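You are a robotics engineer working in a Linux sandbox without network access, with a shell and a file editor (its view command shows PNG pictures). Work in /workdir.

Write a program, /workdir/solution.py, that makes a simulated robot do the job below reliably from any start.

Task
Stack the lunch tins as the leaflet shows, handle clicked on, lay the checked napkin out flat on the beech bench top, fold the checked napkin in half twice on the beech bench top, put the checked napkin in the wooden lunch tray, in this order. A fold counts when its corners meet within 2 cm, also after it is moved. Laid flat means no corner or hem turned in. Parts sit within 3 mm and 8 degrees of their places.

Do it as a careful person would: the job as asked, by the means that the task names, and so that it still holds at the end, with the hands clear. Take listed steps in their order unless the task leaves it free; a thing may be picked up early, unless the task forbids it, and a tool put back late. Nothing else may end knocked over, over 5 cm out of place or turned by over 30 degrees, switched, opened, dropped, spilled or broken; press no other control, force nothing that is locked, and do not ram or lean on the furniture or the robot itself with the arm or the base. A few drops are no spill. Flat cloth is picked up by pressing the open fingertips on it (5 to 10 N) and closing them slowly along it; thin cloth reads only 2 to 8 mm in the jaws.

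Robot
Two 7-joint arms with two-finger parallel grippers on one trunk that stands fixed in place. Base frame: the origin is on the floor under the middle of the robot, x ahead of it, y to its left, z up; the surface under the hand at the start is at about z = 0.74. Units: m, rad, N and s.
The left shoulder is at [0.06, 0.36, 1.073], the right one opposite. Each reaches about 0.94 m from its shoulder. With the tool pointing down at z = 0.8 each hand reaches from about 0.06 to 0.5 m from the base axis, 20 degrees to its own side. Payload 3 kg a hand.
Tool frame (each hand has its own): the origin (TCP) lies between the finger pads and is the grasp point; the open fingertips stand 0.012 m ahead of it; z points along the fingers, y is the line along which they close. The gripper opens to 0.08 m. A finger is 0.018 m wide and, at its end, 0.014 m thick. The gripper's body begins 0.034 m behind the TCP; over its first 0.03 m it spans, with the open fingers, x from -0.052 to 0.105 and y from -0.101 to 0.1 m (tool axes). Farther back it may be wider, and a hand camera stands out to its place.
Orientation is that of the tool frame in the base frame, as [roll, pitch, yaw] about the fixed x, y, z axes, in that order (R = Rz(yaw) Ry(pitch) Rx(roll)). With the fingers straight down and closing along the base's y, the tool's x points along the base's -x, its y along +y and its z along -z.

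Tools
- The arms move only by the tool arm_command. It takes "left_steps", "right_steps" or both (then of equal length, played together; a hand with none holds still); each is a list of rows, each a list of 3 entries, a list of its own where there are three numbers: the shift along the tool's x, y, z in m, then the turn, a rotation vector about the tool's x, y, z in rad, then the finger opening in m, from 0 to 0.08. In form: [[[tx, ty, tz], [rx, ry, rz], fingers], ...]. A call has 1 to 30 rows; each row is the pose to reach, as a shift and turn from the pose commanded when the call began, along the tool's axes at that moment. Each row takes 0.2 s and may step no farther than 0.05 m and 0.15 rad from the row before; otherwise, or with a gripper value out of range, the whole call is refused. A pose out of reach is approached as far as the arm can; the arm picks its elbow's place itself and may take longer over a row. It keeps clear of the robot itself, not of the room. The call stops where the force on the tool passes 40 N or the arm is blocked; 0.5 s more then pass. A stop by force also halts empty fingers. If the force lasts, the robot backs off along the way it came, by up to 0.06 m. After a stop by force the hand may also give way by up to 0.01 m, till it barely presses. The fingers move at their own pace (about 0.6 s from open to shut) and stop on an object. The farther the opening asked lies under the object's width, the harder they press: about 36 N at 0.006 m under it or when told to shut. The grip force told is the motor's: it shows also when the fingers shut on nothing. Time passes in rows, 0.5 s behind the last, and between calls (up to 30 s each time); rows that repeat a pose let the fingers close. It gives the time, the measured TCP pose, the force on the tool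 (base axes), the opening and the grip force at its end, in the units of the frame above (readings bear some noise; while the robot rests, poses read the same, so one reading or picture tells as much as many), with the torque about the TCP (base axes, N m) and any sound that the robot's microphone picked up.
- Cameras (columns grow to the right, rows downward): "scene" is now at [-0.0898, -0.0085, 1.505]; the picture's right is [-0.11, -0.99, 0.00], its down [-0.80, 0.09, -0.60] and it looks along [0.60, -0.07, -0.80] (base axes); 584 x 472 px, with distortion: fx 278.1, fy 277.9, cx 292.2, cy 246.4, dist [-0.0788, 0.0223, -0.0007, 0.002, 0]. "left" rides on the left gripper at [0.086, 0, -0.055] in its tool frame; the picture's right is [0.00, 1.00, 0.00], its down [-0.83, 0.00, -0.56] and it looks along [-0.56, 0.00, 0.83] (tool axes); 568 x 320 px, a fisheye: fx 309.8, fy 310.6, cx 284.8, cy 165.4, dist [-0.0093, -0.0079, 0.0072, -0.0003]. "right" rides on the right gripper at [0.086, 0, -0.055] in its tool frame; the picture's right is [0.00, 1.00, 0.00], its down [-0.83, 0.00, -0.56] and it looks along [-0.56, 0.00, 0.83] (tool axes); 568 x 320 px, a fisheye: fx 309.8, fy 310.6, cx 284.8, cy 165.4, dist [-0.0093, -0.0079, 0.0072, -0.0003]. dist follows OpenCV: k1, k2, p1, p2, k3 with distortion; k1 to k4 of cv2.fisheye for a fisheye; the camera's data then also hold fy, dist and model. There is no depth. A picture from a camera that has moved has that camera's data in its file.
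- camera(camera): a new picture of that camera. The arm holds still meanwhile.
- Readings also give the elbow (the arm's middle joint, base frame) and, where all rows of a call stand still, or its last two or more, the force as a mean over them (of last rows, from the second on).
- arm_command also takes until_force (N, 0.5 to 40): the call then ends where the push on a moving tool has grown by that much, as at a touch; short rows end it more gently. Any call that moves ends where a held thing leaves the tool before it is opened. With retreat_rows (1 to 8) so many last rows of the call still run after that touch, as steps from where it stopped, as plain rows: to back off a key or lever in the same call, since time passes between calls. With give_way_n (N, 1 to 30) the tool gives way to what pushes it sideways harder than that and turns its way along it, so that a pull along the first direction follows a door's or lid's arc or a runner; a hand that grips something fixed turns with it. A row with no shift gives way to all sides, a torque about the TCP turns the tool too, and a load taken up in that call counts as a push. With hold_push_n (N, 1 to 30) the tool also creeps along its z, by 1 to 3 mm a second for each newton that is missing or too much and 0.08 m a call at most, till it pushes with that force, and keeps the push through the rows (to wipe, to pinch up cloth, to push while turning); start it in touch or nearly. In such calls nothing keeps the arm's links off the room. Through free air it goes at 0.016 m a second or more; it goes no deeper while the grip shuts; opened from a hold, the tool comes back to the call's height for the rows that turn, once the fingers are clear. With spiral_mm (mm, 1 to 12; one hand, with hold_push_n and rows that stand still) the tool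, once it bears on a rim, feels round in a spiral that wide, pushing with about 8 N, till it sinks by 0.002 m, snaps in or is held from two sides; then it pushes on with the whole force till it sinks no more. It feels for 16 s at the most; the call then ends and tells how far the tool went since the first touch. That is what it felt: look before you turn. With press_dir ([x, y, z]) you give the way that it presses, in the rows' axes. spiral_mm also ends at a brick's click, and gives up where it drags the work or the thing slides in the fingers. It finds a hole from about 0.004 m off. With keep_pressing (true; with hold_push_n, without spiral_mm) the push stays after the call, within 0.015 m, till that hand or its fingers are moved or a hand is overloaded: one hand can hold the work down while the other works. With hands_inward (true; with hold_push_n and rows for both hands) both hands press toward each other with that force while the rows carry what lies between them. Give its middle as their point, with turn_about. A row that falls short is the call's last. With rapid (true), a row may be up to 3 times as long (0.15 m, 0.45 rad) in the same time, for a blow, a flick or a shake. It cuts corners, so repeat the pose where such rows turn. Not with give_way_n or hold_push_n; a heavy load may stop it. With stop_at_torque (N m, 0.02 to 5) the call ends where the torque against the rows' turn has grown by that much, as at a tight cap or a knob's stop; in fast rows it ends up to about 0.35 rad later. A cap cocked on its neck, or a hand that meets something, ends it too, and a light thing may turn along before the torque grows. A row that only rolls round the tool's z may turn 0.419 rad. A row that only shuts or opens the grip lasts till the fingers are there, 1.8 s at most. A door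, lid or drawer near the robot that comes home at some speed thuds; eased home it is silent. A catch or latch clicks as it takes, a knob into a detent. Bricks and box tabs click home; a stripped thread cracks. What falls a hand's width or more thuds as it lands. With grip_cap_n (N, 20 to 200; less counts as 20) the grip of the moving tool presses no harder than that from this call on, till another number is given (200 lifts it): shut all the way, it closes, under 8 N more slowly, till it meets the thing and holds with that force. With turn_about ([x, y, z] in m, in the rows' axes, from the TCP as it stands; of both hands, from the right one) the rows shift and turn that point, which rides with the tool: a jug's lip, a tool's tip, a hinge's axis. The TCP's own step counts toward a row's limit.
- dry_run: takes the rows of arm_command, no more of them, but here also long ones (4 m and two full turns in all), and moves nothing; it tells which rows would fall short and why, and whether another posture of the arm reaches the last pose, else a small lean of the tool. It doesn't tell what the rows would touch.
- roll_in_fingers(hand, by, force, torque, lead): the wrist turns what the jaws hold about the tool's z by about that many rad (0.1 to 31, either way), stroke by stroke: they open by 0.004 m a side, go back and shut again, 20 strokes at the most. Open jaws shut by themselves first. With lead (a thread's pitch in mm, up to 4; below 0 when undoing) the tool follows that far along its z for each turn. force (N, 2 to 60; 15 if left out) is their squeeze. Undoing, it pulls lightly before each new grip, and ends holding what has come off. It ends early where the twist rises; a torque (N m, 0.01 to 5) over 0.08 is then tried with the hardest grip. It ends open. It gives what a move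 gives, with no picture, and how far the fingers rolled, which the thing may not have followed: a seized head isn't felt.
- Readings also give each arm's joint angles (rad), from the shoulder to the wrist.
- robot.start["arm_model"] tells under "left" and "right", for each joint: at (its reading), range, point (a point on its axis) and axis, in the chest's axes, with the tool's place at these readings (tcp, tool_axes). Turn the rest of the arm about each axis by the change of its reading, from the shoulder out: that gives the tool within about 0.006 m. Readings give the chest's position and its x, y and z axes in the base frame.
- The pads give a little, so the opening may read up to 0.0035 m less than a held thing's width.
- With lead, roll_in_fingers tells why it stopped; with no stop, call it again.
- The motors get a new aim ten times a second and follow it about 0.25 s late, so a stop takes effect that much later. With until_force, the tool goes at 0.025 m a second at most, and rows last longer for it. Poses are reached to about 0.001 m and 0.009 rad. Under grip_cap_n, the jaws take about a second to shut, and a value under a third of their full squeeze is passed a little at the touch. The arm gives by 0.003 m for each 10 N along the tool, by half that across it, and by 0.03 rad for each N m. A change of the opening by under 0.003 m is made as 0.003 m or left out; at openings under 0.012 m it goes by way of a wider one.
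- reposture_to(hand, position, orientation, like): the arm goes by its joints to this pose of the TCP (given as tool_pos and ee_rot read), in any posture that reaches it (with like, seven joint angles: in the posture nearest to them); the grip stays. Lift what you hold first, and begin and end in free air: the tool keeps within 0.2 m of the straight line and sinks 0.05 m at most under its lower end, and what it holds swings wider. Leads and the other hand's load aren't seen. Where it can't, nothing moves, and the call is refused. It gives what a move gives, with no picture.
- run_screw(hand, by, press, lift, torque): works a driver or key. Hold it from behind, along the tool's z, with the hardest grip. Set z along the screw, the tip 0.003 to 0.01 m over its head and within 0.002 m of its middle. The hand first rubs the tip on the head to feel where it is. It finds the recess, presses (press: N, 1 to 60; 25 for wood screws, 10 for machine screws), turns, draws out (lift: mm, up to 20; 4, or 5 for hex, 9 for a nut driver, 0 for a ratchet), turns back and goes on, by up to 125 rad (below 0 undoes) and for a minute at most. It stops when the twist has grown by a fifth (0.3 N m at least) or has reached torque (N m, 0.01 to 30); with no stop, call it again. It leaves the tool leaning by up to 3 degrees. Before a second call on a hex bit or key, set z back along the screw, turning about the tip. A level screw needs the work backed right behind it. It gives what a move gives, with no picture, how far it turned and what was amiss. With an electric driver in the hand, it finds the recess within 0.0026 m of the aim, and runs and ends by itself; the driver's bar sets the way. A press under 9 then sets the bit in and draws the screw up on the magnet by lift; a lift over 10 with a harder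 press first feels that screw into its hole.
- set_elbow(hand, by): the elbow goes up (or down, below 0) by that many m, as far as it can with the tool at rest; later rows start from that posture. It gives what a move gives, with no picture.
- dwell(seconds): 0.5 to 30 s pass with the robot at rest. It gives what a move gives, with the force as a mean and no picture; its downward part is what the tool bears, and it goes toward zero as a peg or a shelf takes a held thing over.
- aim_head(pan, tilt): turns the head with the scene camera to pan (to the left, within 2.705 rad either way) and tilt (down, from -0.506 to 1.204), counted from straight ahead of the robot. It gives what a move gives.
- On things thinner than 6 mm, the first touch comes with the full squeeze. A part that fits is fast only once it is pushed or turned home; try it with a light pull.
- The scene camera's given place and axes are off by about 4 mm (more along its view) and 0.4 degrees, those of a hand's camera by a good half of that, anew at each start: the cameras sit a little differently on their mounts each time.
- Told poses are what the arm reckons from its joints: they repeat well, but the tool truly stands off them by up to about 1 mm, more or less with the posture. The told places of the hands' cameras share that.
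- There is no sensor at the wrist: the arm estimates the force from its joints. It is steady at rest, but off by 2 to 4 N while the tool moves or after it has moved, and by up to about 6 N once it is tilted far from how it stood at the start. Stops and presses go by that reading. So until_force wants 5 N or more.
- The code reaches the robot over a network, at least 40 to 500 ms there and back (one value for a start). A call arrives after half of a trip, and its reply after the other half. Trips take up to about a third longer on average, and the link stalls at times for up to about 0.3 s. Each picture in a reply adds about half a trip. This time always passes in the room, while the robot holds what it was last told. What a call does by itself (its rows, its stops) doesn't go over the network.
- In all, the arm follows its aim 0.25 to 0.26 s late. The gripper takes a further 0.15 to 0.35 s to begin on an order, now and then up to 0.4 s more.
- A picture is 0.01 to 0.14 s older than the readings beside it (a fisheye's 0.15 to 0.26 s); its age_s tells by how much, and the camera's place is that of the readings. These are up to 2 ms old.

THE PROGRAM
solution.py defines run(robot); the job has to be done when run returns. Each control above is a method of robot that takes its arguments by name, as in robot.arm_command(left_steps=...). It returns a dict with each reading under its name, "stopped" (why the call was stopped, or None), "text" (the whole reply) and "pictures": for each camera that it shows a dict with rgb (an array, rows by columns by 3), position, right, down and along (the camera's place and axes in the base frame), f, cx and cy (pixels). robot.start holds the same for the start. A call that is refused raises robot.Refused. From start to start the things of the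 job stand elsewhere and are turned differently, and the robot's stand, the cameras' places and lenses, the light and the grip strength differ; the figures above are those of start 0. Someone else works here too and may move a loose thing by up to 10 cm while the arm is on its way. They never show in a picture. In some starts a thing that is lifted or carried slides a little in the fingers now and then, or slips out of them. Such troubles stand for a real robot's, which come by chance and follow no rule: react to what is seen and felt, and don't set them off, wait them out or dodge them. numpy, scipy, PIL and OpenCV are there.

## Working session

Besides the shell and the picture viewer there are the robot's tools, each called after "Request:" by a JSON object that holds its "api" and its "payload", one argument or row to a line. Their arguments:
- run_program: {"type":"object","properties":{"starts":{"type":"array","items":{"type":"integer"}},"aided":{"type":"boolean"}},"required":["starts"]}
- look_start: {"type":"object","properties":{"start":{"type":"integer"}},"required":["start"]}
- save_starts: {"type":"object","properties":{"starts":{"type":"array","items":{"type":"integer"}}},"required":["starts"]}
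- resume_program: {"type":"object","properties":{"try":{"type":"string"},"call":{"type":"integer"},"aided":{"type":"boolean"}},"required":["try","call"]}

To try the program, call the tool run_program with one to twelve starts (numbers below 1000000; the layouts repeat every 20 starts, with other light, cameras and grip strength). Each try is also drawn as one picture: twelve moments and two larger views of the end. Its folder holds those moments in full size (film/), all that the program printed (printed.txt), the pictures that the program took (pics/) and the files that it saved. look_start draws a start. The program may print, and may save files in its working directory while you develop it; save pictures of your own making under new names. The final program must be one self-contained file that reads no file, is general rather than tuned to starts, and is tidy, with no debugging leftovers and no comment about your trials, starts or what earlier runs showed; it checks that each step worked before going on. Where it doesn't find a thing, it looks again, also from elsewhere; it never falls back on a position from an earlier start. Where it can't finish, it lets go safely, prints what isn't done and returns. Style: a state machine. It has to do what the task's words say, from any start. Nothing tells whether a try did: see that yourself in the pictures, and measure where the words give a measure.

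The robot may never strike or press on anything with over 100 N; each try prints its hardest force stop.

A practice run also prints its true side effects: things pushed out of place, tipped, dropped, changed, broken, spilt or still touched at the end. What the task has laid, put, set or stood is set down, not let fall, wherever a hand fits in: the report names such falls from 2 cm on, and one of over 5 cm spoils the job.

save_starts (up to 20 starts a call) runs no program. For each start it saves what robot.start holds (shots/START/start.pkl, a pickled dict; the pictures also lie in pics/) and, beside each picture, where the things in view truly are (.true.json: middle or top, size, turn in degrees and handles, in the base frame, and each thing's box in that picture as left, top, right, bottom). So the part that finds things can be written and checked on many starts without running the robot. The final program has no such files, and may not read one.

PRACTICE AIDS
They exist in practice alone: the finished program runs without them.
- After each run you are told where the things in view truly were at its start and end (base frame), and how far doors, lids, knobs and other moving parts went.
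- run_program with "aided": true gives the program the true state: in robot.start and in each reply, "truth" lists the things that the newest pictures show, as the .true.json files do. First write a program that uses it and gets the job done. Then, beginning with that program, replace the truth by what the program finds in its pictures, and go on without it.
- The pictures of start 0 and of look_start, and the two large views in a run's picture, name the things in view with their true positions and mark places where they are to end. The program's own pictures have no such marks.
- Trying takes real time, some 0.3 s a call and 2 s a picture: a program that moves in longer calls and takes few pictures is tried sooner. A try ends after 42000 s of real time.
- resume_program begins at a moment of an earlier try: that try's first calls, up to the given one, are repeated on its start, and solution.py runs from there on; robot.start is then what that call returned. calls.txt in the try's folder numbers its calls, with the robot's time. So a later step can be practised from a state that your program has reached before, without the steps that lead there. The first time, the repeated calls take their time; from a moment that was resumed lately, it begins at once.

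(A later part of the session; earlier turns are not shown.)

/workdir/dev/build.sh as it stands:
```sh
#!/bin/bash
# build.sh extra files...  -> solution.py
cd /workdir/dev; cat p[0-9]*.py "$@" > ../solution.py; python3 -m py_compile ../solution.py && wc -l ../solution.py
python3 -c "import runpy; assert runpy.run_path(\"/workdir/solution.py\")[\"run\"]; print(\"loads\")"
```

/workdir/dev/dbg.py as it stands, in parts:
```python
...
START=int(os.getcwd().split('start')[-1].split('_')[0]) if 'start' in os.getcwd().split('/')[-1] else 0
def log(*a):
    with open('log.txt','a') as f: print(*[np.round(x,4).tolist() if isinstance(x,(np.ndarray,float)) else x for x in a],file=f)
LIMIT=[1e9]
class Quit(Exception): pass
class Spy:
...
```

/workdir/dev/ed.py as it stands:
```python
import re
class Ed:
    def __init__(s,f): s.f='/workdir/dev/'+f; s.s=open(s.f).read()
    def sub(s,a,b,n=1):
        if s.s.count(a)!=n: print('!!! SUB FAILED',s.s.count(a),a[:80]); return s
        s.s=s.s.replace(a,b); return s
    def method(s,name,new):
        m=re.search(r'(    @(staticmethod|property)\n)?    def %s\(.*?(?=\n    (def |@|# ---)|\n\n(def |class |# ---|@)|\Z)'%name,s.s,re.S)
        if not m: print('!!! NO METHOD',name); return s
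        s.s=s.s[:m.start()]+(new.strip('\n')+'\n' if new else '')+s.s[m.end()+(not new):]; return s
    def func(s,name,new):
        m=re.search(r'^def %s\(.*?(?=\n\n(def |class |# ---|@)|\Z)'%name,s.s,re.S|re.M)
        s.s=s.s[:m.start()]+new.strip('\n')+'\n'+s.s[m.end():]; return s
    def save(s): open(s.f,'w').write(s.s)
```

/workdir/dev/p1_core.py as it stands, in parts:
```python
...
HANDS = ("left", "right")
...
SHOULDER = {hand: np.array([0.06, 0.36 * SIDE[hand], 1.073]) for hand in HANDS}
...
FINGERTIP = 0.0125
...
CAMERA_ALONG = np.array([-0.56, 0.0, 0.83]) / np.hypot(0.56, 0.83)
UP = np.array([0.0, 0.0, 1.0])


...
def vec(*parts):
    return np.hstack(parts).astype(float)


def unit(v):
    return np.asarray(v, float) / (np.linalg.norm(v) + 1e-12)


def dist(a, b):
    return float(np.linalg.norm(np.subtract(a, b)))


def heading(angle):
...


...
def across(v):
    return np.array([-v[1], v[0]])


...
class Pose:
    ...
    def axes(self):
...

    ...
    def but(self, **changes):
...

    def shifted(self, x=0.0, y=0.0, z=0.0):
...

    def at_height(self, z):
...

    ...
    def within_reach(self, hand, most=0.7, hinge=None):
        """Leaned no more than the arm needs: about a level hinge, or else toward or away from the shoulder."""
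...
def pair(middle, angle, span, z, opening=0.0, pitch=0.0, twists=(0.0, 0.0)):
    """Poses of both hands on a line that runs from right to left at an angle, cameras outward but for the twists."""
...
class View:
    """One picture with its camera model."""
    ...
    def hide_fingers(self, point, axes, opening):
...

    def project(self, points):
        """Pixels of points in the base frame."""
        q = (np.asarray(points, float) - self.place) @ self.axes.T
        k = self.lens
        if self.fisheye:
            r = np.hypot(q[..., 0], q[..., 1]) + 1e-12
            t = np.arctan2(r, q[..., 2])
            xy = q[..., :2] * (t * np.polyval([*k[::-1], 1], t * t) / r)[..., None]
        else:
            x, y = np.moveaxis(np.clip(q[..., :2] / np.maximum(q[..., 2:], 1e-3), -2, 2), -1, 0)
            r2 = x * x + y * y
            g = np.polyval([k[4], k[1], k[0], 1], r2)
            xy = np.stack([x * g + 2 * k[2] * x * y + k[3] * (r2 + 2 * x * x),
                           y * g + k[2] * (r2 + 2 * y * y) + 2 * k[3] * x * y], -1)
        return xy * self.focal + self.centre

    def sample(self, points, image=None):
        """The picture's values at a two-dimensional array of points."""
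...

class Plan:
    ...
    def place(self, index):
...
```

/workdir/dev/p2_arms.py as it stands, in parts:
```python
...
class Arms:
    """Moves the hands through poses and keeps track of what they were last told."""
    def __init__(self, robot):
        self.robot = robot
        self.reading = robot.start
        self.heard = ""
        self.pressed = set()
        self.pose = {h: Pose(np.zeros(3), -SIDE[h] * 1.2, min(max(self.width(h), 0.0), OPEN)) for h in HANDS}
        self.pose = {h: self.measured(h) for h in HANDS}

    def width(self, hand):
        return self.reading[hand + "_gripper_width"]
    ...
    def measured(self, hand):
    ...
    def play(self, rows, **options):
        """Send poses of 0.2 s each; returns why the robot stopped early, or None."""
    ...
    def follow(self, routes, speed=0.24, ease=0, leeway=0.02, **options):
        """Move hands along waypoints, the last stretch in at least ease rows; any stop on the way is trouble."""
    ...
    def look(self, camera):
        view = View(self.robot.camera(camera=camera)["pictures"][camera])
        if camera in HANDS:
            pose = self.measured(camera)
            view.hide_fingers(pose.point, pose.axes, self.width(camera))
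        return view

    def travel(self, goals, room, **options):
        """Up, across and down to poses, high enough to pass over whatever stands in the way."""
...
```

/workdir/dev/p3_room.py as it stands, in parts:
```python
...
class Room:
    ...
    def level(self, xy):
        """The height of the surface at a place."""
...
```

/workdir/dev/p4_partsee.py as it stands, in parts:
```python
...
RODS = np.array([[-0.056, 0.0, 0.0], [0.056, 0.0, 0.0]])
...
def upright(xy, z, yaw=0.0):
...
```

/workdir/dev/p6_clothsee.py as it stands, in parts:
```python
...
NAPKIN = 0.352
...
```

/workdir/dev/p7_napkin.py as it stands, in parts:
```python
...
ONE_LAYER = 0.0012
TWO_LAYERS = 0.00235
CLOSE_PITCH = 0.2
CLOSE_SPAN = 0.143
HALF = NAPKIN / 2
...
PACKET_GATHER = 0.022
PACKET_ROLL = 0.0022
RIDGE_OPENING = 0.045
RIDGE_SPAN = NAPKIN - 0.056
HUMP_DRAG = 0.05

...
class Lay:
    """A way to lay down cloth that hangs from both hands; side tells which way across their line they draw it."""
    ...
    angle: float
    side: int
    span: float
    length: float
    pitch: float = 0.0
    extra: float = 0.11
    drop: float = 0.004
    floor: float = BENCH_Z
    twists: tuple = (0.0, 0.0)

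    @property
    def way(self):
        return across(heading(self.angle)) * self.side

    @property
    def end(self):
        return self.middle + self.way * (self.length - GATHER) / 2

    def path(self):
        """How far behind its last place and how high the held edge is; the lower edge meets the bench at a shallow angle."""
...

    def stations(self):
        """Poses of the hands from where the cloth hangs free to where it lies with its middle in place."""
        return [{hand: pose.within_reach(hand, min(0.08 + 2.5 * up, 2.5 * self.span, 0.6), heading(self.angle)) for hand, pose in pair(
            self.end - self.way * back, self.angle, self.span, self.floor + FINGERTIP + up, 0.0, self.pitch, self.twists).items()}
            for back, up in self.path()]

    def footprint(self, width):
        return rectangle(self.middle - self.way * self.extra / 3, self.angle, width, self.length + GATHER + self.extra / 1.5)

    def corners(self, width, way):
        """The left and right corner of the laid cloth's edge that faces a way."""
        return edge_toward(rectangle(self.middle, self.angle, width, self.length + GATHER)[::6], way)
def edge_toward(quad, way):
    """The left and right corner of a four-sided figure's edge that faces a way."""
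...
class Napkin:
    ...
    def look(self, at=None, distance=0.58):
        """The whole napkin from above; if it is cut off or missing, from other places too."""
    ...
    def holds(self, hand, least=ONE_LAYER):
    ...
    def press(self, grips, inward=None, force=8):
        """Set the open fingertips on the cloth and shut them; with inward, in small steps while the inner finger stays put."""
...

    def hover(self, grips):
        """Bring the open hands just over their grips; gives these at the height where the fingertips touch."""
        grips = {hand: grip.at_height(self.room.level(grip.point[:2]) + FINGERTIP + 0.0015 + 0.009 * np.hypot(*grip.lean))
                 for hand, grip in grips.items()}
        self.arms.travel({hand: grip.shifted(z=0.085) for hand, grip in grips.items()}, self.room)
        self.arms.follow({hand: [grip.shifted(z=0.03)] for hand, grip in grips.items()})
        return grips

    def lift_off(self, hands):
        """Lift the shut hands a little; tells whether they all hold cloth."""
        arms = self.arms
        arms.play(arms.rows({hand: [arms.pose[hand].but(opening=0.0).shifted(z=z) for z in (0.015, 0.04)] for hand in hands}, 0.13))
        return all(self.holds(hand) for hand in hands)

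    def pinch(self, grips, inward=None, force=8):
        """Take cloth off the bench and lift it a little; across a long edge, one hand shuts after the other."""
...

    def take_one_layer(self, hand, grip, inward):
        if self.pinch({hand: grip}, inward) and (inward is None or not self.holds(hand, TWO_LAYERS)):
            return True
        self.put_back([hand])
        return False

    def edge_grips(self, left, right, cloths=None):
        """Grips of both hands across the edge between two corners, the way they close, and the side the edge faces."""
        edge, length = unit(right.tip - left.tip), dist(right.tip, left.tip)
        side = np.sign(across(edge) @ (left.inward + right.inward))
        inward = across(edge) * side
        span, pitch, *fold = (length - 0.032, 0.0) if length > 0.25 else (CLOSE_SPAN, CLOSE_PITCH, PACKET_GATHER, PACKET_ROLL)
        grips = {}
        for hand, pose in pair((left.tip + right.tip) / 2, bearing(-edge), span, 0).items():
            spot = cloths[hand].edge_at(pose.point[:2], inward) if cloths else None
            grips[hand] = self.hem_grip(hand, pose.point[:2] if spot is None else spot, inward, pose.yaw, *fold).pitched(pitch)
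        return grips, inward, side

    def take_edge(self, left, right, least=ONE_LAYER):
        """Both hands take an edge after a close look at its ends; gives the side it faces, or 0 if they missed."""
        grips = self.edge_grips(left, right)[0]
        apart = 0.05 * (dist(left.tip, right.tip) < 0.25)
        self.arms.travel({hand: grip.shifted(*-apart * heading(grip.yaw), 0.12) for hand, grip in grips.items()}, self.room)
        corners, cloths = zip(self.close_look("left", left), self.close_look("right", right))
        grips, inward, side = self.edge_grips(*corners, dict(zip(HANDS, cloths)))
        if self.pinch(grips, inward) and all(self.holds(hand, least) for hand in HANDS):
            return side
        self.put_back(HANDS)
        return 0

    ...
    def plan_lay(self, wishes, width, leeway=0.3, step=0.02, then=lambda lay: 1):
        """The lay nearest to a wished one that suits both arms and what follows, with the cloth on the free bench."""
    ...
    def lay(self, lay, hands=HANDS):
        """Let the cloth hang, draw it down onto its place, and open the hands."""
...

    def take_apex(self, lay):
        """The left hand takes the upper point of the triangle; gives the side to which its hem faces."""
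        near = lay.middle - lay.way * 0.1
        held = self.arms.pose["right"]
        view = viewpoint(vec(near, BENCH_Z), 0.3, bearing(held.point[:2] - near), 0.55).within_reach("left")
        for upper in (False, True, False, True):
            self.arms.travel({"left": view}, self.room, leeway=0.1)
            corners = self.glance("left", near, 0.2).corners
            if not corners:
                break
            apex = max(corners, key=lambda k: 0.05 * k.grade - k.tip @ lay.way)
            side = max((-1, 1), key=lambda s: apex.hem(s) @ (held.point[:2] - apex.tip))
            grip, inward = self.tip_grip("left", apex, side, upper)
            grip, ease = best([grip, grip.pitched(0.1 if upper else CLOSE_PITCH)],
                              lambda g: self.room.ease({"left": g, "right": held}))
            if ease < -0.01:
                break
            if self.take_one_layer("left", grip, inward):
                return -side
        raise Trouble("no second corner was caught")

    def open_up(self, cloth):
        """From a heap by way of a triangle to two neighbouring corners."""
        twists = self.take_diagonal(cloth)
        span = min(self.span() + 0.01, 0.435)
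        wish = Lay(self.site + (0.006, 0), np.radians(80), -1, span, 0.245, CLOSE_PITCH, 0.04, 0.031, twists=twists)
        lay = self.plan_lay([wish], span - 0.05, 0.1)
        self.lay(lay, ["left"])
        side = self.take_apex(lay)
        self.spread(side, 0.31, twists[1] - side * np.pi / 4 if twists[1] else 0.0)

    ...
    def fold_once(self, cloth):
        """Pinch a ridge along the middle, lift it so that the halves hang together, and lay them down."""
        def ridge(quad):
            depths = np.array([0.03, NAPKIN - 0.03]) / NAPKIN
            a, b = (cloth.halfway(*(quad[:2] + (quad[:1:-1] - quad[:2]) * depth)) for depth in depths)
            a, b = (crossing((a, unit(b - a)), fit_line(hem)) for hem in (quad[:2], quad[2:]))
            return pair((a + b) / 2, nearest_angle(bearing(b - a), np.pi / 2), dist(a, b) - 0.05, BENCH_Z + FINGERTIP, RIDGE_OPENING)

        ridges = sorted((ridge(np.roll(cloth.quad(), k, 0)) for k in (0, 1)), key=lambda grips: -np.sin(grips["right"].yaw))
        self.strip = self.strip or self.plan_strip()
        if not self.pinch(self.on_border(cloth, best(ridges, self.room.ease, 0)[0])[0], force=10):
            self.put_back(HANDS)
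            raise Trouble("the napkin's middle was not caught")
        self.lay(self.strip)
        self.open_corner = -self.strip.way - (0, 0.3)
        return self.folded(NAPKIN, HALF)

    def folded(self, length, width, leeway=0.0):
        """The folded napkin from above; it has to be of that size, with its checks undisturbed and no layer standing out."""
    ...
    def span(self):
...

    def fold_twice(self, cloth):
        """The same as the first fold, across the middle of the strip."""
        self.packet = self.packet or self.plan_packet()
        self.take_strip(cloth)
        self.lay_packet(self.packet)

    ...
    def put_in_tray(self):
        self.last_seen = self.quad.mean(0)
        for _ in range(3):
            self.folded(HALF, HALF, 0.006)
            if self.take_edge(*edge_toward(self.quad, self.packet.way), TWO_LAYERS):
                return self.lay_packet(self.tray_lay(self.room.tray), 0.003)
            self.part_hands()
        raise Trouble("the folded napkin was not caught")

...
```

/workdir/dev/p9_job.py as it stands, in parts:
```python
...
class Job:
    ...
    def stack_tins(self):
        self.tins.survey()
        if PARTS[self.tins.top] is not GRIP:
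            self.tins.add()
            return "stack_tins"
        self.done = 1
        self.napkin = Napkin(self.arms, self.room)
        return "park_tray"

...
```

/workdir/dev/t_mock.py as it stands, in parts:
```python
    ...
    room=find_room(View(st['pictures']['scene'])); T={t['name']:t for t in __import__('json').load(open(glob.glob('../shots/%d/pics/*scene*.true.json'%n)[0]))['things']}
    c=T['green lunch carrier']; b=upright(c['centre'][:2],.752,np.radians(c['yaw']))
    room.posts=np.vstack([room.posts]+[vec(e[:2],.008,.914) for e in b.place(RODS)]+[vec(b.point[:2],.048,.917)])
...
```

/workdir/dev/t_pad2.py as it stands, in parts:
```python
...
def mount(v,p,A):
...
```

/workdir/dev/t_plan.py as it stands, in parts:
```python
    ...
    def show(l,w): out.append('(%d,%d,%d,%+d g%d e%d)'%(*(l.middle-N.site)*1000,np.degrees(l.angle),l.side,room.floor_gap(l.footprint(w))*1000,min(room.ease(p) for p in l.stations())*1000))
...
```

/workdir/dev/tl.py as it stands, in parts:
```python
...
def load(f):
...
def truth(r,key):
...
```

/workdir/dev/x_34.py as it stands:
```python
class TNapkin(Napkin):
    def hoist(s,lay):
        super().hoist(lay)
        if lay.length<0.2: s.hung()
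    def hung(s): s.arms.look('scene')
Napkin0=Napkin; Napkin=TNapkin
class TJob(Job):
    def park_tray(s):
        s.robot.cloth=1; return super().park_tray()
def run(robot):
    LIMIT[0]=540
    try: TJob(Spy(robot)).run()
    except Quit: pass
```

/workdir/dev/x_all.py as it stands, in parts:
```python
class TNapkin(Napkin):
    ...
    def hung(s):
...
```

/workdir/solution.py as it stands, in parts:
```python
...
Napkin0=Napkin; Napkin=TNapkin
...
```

```bash
cd /workdir/dev; cp p7_napkin.py old_p7_v11.py; cat mk.sh; python3 - <<'E'
from ed import Ed
e=Ed('p1_core.py')
e.sub('''UP = np.array([0.0, 0.0, 1.0])
''','''PAD_OUTLINE = np.array([[37.6, -13], [47.4, -13], [54.1, -1], [48, 9.7], [40.3, 9.4], [35.5, -5.5]]) / 1000
UP = np.array([0.0, 0.0, 1.0])
''')
e.sub('''    def project(self, points):''','''    def mount_error(self, pose):
        """How far, in the tool's axes, a hand's camera is from its given place, judged by where the open pads show."""
        sides = list(zip(PAD_OUTLINE, np.roll(PAD_OUTLINE, -1, 0)))
        rim = np.vstack([np.linspace(a, b, 12)[1:-1] for a, b in sides])
        inward = np.repeat([across(unit(b - a)) for a, b in sides], 10, 0)
        planes = np.array([[(0, side, 0), np.cross(CAMERA_ALONG, (0, 1, 0))] for side in (-1, 1)])
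        bright = np.log(cv2.GaussianBlur(self.rgb.max(-1).astype(np.float32), (0, 0), 1) + 8)

        def misfit(error):
            inner, outer = (self.sample(pose.point + ((rim + by * inward) @ planes - error) @ pose.axes.T, bright)
                            for by in (0.0007, -0.0007))
            return np.tanh(inner - outer).mean()

        guess = min(np.array(list(product(range(-4, 5), repeat=3))) * 0.002, key=misfit)
        found = optimize.minimize(misfit, guess, method="Nelder-Mead",
                                  options={"initial_simplex": guess + 0.001 * np.eye(4, 3), "xatol": 2e-5})
        return found.x if found.fun < -0.6 else np.zeros(3)

    def project(self, points):''').save()
e=Ed('p2_arms.py')
e.sub('''        self.pose = {h: self.measured(h) for h in HANDS}
''','''        self.pose = {h: self.measured(h) for h in HANDS}
        self.mount = {h: View(robot.start["pictures"][h]).mount_error(self.pose[h]) for h in HANDS}
''')
e.sub('''            view.hide_fingers(pose.point''','''            view.place += pose.axes @ self.mount[camera]
            view.hide_fingers(pose.point''').save()
e=Ed('p7_napkin.py')
e.sub("HUMP_DRAG = 0.05","HUMP_DRAG = 0.075")
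e.sub('''    twists: tuple = (0.0, 0.0)

''','''    twists: tuple = (0.0, 0.0)
    sag: float = 0.0

''')
e.method('stations','''
    def stations(self):
        """Poses of the hands from where the cloth hangs free to where it lies; sag is how much longer it hangs on the right."""
        stations = []
        for back, up in self.path():
            poses = pair(self.end - self.way * back, self.angle, self.span, self.floor + FINGERTIP + up, 0.0, self.pitch, self.twists)
            poses["right"] = poses["right"].shifted(z=self.sag * (back > 0.1))
            most = min(0.08 + 2.5 * up, 2.5 * self.span, 0.6)
            stations.append({hand: pose.within_reach(hand, most, heading(self.angle)) for hand, pose in poses.items()})
        return stations
''')
e.method('spread','''
    def spread(self, side, span, twist=0.0, sag=0.0):
        """Lay the napkin out from the two neighbouring corners in the hands."""
        angle = np.pi / 2 + np.clip(-0.1 - self.site[1], 0, 0.2)
        wish = Lay(self.site, angle, side, span, 0.325, extra=0.08, drop=0.014, twists=(0, twist), sag=sag)
        self.lay(self.plan_lay([wish], NAPKIN))
''')
e.sub("self.spread(side, 0.31, twists[1] - side * np.pi / 4 if twists[1] else 0.0)","self.spread(side, 0.31, twists[1] - side * np.pi / 4 if twists[1] else 0.0, 0.017)")
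e.method('hover','''
    def hover(self, grips):
        """Bring the open hands just over their grips; gives these at the height from which to press.

        Near its shoulder an arm is stiff, so it has to be in touch already.
        """
        def clearance(hand, grip):
            return np.interp(dist(grip.point[:2], SHOULDER[hand][:2]), (0.36, 0.46), (-0.0003, 0.0015)) + 0.009 * np.hypot(*grip.lean)

        grips = {hand: grip.at_height(self.room.level(grip.point[:2]) + FINGERTIP + clearance(hand, grip)) for hand, grip in grips.items()}
        self.arms.travel({hand: grip.shifted(z=0.085) for hand, grip in grips.items()}, self.room)
        self.arms.follow({hand: [grip.shifted(z=0.03)] for hand, grip in grips.items()})
        return grips
''')
e.sub('''    def take_one_layer(self, hand, grip, inward):
        if self.pinch({hand: grip}, inward) and (inward is None or not self.holds(hand, TWO_LAYERS)):''','''    def take_one_layer(self, hand, grip, inward):
        if self.pinch({hand: grip}, inward) and not self.holds(hand, WAD if inward is None else TWO_LAYERS):''')
e.sub("TWO_LAYERS = 0.00235\n","TWO_LAYERS = 0.00235\nWAD = 0.0034\n")
e.sub('''    def edge_grips(self, left, right, cloths=None):''','''    def edge_grips(self, left, right, cloths=None, deeper=0.0):''')
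e.sub("(CLOSE_SPAN, CLOSE_PITCH, PACKET_GATHER, PACKET_ROLL)","(CLOSE_SPAN, CLOSE_PITCH, PACKET_GATHER + deeper, PACKET_ROLL)")
e.sub("def take_edge(self, left, right, least=ONE_LAYER):","def take_edge(self, left, right, least=ONE_LAYER, deeper=0.0):")
e.sub("self.edge_grips(*corners, dict(zip(HANDS, cloths)))","self.edge_grips(*corners, dict(zip(HANDS, cloths)), deeper)")
e.sub('''        for _ in range(3):
            self.folded(HALF, HALF, 0.006)
            if self.take_edge(*edge_toward(self.quad, self.packet.way), TWO_LAYERS):''','''        for deeper in (0.0, 0.006, 0.011, 0.011):
            self.folded(HALF, HALF, 0.006)
            if self.take_edge(*edge_toward(self.quad, self.packet.way), TWO_LAYERS, deeper):''')
e.sub("return self.folded(NAPKIN, HALF)","return self.folded(NAPKIN, HALF, 0.002)")
e.sub('''    def take_apex(self, lay):''','''    def take_apex(self, lay, doubled):''')
e.sub("for upper in (False, True, False, True):","for upper in (doubled, not doubled) * 2:")
e.sub("side = self.take_apex(lay)","side = self.take_apex(lay, abs(cloth.area / NAPKIN ** 2 - 0.5) < 0.08)")
e.save()
E
cat > x_58.py <<'E'
class XNapkin(TNapkin):
    def hoist(s,lay):
        Napkin0.hoist(s,lay); s.hung()
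    def lift_off(s,hands):
        ok=super().lift_off(hands)
        if len(hands)==2: log('  lifted',[round(s.arms.width(h)*1000,1) for h in hands])
        if len(hands)==2 and s.span()<0.2: s.spy()
        return ok
    def spy(s): s.arms.look(s.hem)
    def raise_hump(s,grips,hem_hand,to_spine):
        arms=s.arms; s.hem=hem_hand
        grips=s.hover(grips)
        arms.follow({hand:[grip.shifted(z=0.011),grip] for hand,grip in grips.items()},ease=3)
        full=START%2==0; log('  variant','full' if full else 'hybrid')
        steps=np.linspace(0,HUMP_DRAG,7)[1:] if full else np.linspace(0,0.048,5)[1:]
        rows={}
        for hand,grip in grips.items():
            if hand==hem_hand: rows[hand]=[grip]*9+[grip.shifted(*to_spine*d).but(opening=RIDGE_OPENING if k<1 else 0.0 if full else 0.025) for k,d in enumerate(steps)]
            else: rows[hand]=[grip]*5+[grip.but(opening=0.0)]*4+[grip.shifted(*to_spine*d).but(opening=0.0) for d in steps]
        arms.play(rows,hold_push_n=8,grip_cap_n=25)
        s.spy()
        if not full:
            z=arms.measured(hem_hand).point[2]
            raised={hand:arms.pose[hand].at_height(z+(0.004 if hand==hem_hand else 0.01)) for hand in HANDS}
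            astride={**raised,hem_hand:raised[hem_hand].but(opening=0.05)}
            arms.follow({hand:[raised[hand]]*2+[astride[hand]]*2+[astride[hand].shifted(*to_spine*0.027)] for hand in HANDS},speed=0.05)
            s.spy()
            arms.play({hem_hand:[arms.pose[hem_hand].but(opening=0.0)]})
        log('  jaws',[round(arms.width(h)*1000,1) for h in HANDS],hem_hand)
Napkin=XNapkin
class XJob(TJob):
    def stack_tins(s):
        log('mount',s.arms.mount['left']*1000,s.arms.mount['right']*1000)
        c=s.robot.truth['green lunch carrier']; b=upright(c['centre'][:2],.752,np.radians(c['yaw']))
        s.room.posts=np.vstack([s.room.posts]+[vec(e[:2],.008,.914) for e in b.place(RODS)]+[vec(b.point[:2],.048,.917)])
        s.napkin=Napkin(s.arms,s.room)
        return 'park_tray'
    def fetch_tray(s): raise Quit()
    def recover(s,state):
        if state in ('fold_twice',): raise Quit()
        super().recover(state)
def run(robot):
    LIMIT[0]=235
    try: XJob(Spy(robot)).run()
    except Quit: pass
E
./build.sh dbg.py x_58.py; python3 - <<'E'
import sys; sys.path.insert(0,'/workdir/dev')
from tl import *
import time
class R: pass
for s in (0,3,12):
    r=R(); r.start=pickle.load(open(f'../shots/{s}/start.pkl','rb')); t=time.time(); a=Arms(r); print({h:np.round(m*1000,1) for h,m in a.mount.items()},time.time()-t)
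E
./mk.sh
```

```text
#!/bin/bash
cd /workdir/dev
(for n in 0,1,2,3,4,5,6,7,8,9 10,11,12,13,14,15,16,17,18,19; do python3 t_mock.py $n v > /tmp/m_${n%%,*}.txt 2>&1 & done; wait)
cat /tmp/m_0.txt /tmp/m_10.txt | grep -E "plan|berth|ok|^[0-9]|Error" | awk '/berth/{printf "B%s%s %s %s | ",$2,$3,$4,$5} /plan/{p=sprintf("%s%s a%.0f s%d",$2,$3,$4,$5); printf "%s ",$6} /^[0-9]|Error/{print p, $0}'
2154 ../solution.py
{'left': array([ 0.3, -2.1, -2.7]), 'right': array([ 0.8, -0.3, -0.1])} 0.18416476249694824
{'left': array([ 0. , -1.2, -0.8]), 'right': array([ 4.6,  3.2, -5. ])} 0.1672039031982422
{'left': array([-0. , -2.3,  0.1]), 'right': array([ 1.3,  0.8, -6.2])} 0.17127513885498047
B[0.42,-0.41] 0.2 0.011 | 0.023 0.021 0.023 0.02 0.022 [0.495,-0.068] a90 s1 0 ok 69 184 cpu 4
B[0.45,-0.395] 0.2 0.011 | 0.02 0.021 0.021 0.023 0.024 [0.52,-0.049] a90 s1 1 ok 69 185 cpu 3
B[0.525,-0.365] 0.35 0.011 | 0.018 0.005 0.005 0.02 0.019 [0.531,-0.095] a119 s1 2 ok 70 187 cpu 13
B[0.435,-0.41] 0.2 0.011 | 0.02 0.024 0.02 0.022 0.031 [0.545,-0.048] a90 s1 3 ok 70 184 cpu 4
B[0.465,-0.38] 0.2 0.011 | 0.02 0.02 0.022 0.022 0.017 [0.47,-0.12] a104 s1 4 ok 70 187 cpu 6
B[0.48,-0.38] 0.35 0.011 | 0.02 0.02 0.022 0.022 0.019 [0.62,-0.063] a119 s1 5 ok 69 186 cpu 8
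B[0.45,-0.395] 0.2 0.011 | 0.02 0.022 0.027 0.03 0.024 [0.545,0.016] a90 s1 6 ok 70 186 cpu 3
B[0.435,-0.395] 0.2 0.016 | 0.025 0.021 0.02 0.022 0.019 [0.645,-0.153] a119 s1 7 ok 70 186 cpu 5
B[0.48,-0.365] 0.2 0.013 | 0.021 0.021 0.021 0.02 0.019 [0.502,-0.111] a104 s1 8 ok 70 185 cpu 5
B[0.51,-0.38] 0.35 0.011 | 0.022 0.021 0.022 0.022 0.018 [0.523,-0.12] a104 s1 9 ok 70 187 cpu 5
B[0.42,-0.365] 0.2 0.013 | 0.019 0.022 0.02 0.025 0.02 [0.52,-0.04] a61 s1 10 ok 71 183 cpu 7
B[0.42,-0.41] 0.2 0.011 | 0.006 0.015 0.021 0.022 [0.52,-0.109] a61 s1 11 ok 71 153 cpu 9
B[0.525,-0.35] 0.35 0.011 | 0.023 0.022 0.023 0.021 0.021 [0.527,-0.047] a76 s1 12 ok 70 182 cpu 4
B[0.42,-0.365] 0.2 0.015 | 0.015 0.021 0.023 0.022 0.022 [0.545,-0.088] a61 s1 13 ok 70 182 cpu 8
B[0.465,-0.38] 0.2 0.011 | 0.021 0.022 0.024 0.022 0.026 [0.495,-0.036] a90 s1 14 ok 70 186 cpu 3
B[0.435,-0.41] 0.2 0.011 | 0.019 0.023 0.021 0.033 0.037 [0.545,0.007] a90 s1 15 ok 71 185 cpu 5
B[0.51,-0.38] 0.35 0.011 | 0.021 0.02 0.02 0.02 0.018 [0.473,-0.128] a119 s1 16 ok 70 188 cpu 6
B[0.51,-0.38] 0.35 0.01 | 0.021 0.02 0.026 0.02 0.021 [0.473,-0.08] a76 s1 17 ok 70 183 cpu 6
B[0.42,-0.41] 0.2 0.014 | 0.019 0.018 0.018 0.013 0.019 [0.62,-0.151] a119 s1 18 ok 70 188 cpu 19
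B[0.495,-0.35] 0.2 0.011 | 0.024 0.021 0.021 0.023 0.021 [0.495,-0.024] a90 s1 19 ok 70 184 cpu 4Traceback (most recent call last):
  File "<string>", line 1, in <module>
    import runpy; assert runpy.run_path("/workdir/solution.py")["run"]; print("loads")
                         ~~~~~~~~~~~~~~^^^^^^^^^^^^^^^^^^^^^^^^
  File "<frozen runpy>", line 294, in run_path
  File "<frozen runpy>", line 98, in _run_module_code
  File "<frozen runpy>", line 88, in _run_code
  File "/workdir/solution.py", line 2110, in <module>
    class XNapkin(TNapkin):
                  ^^^^^^^
NameError: name 'TNapkin' is not defined. Did you mean: 'Napkin'?
```

```bash
cd /workdir/dev; ./build.sh dbg.py x_34.py x_58.py
```

```text
2167 ../solution.py
loads
```

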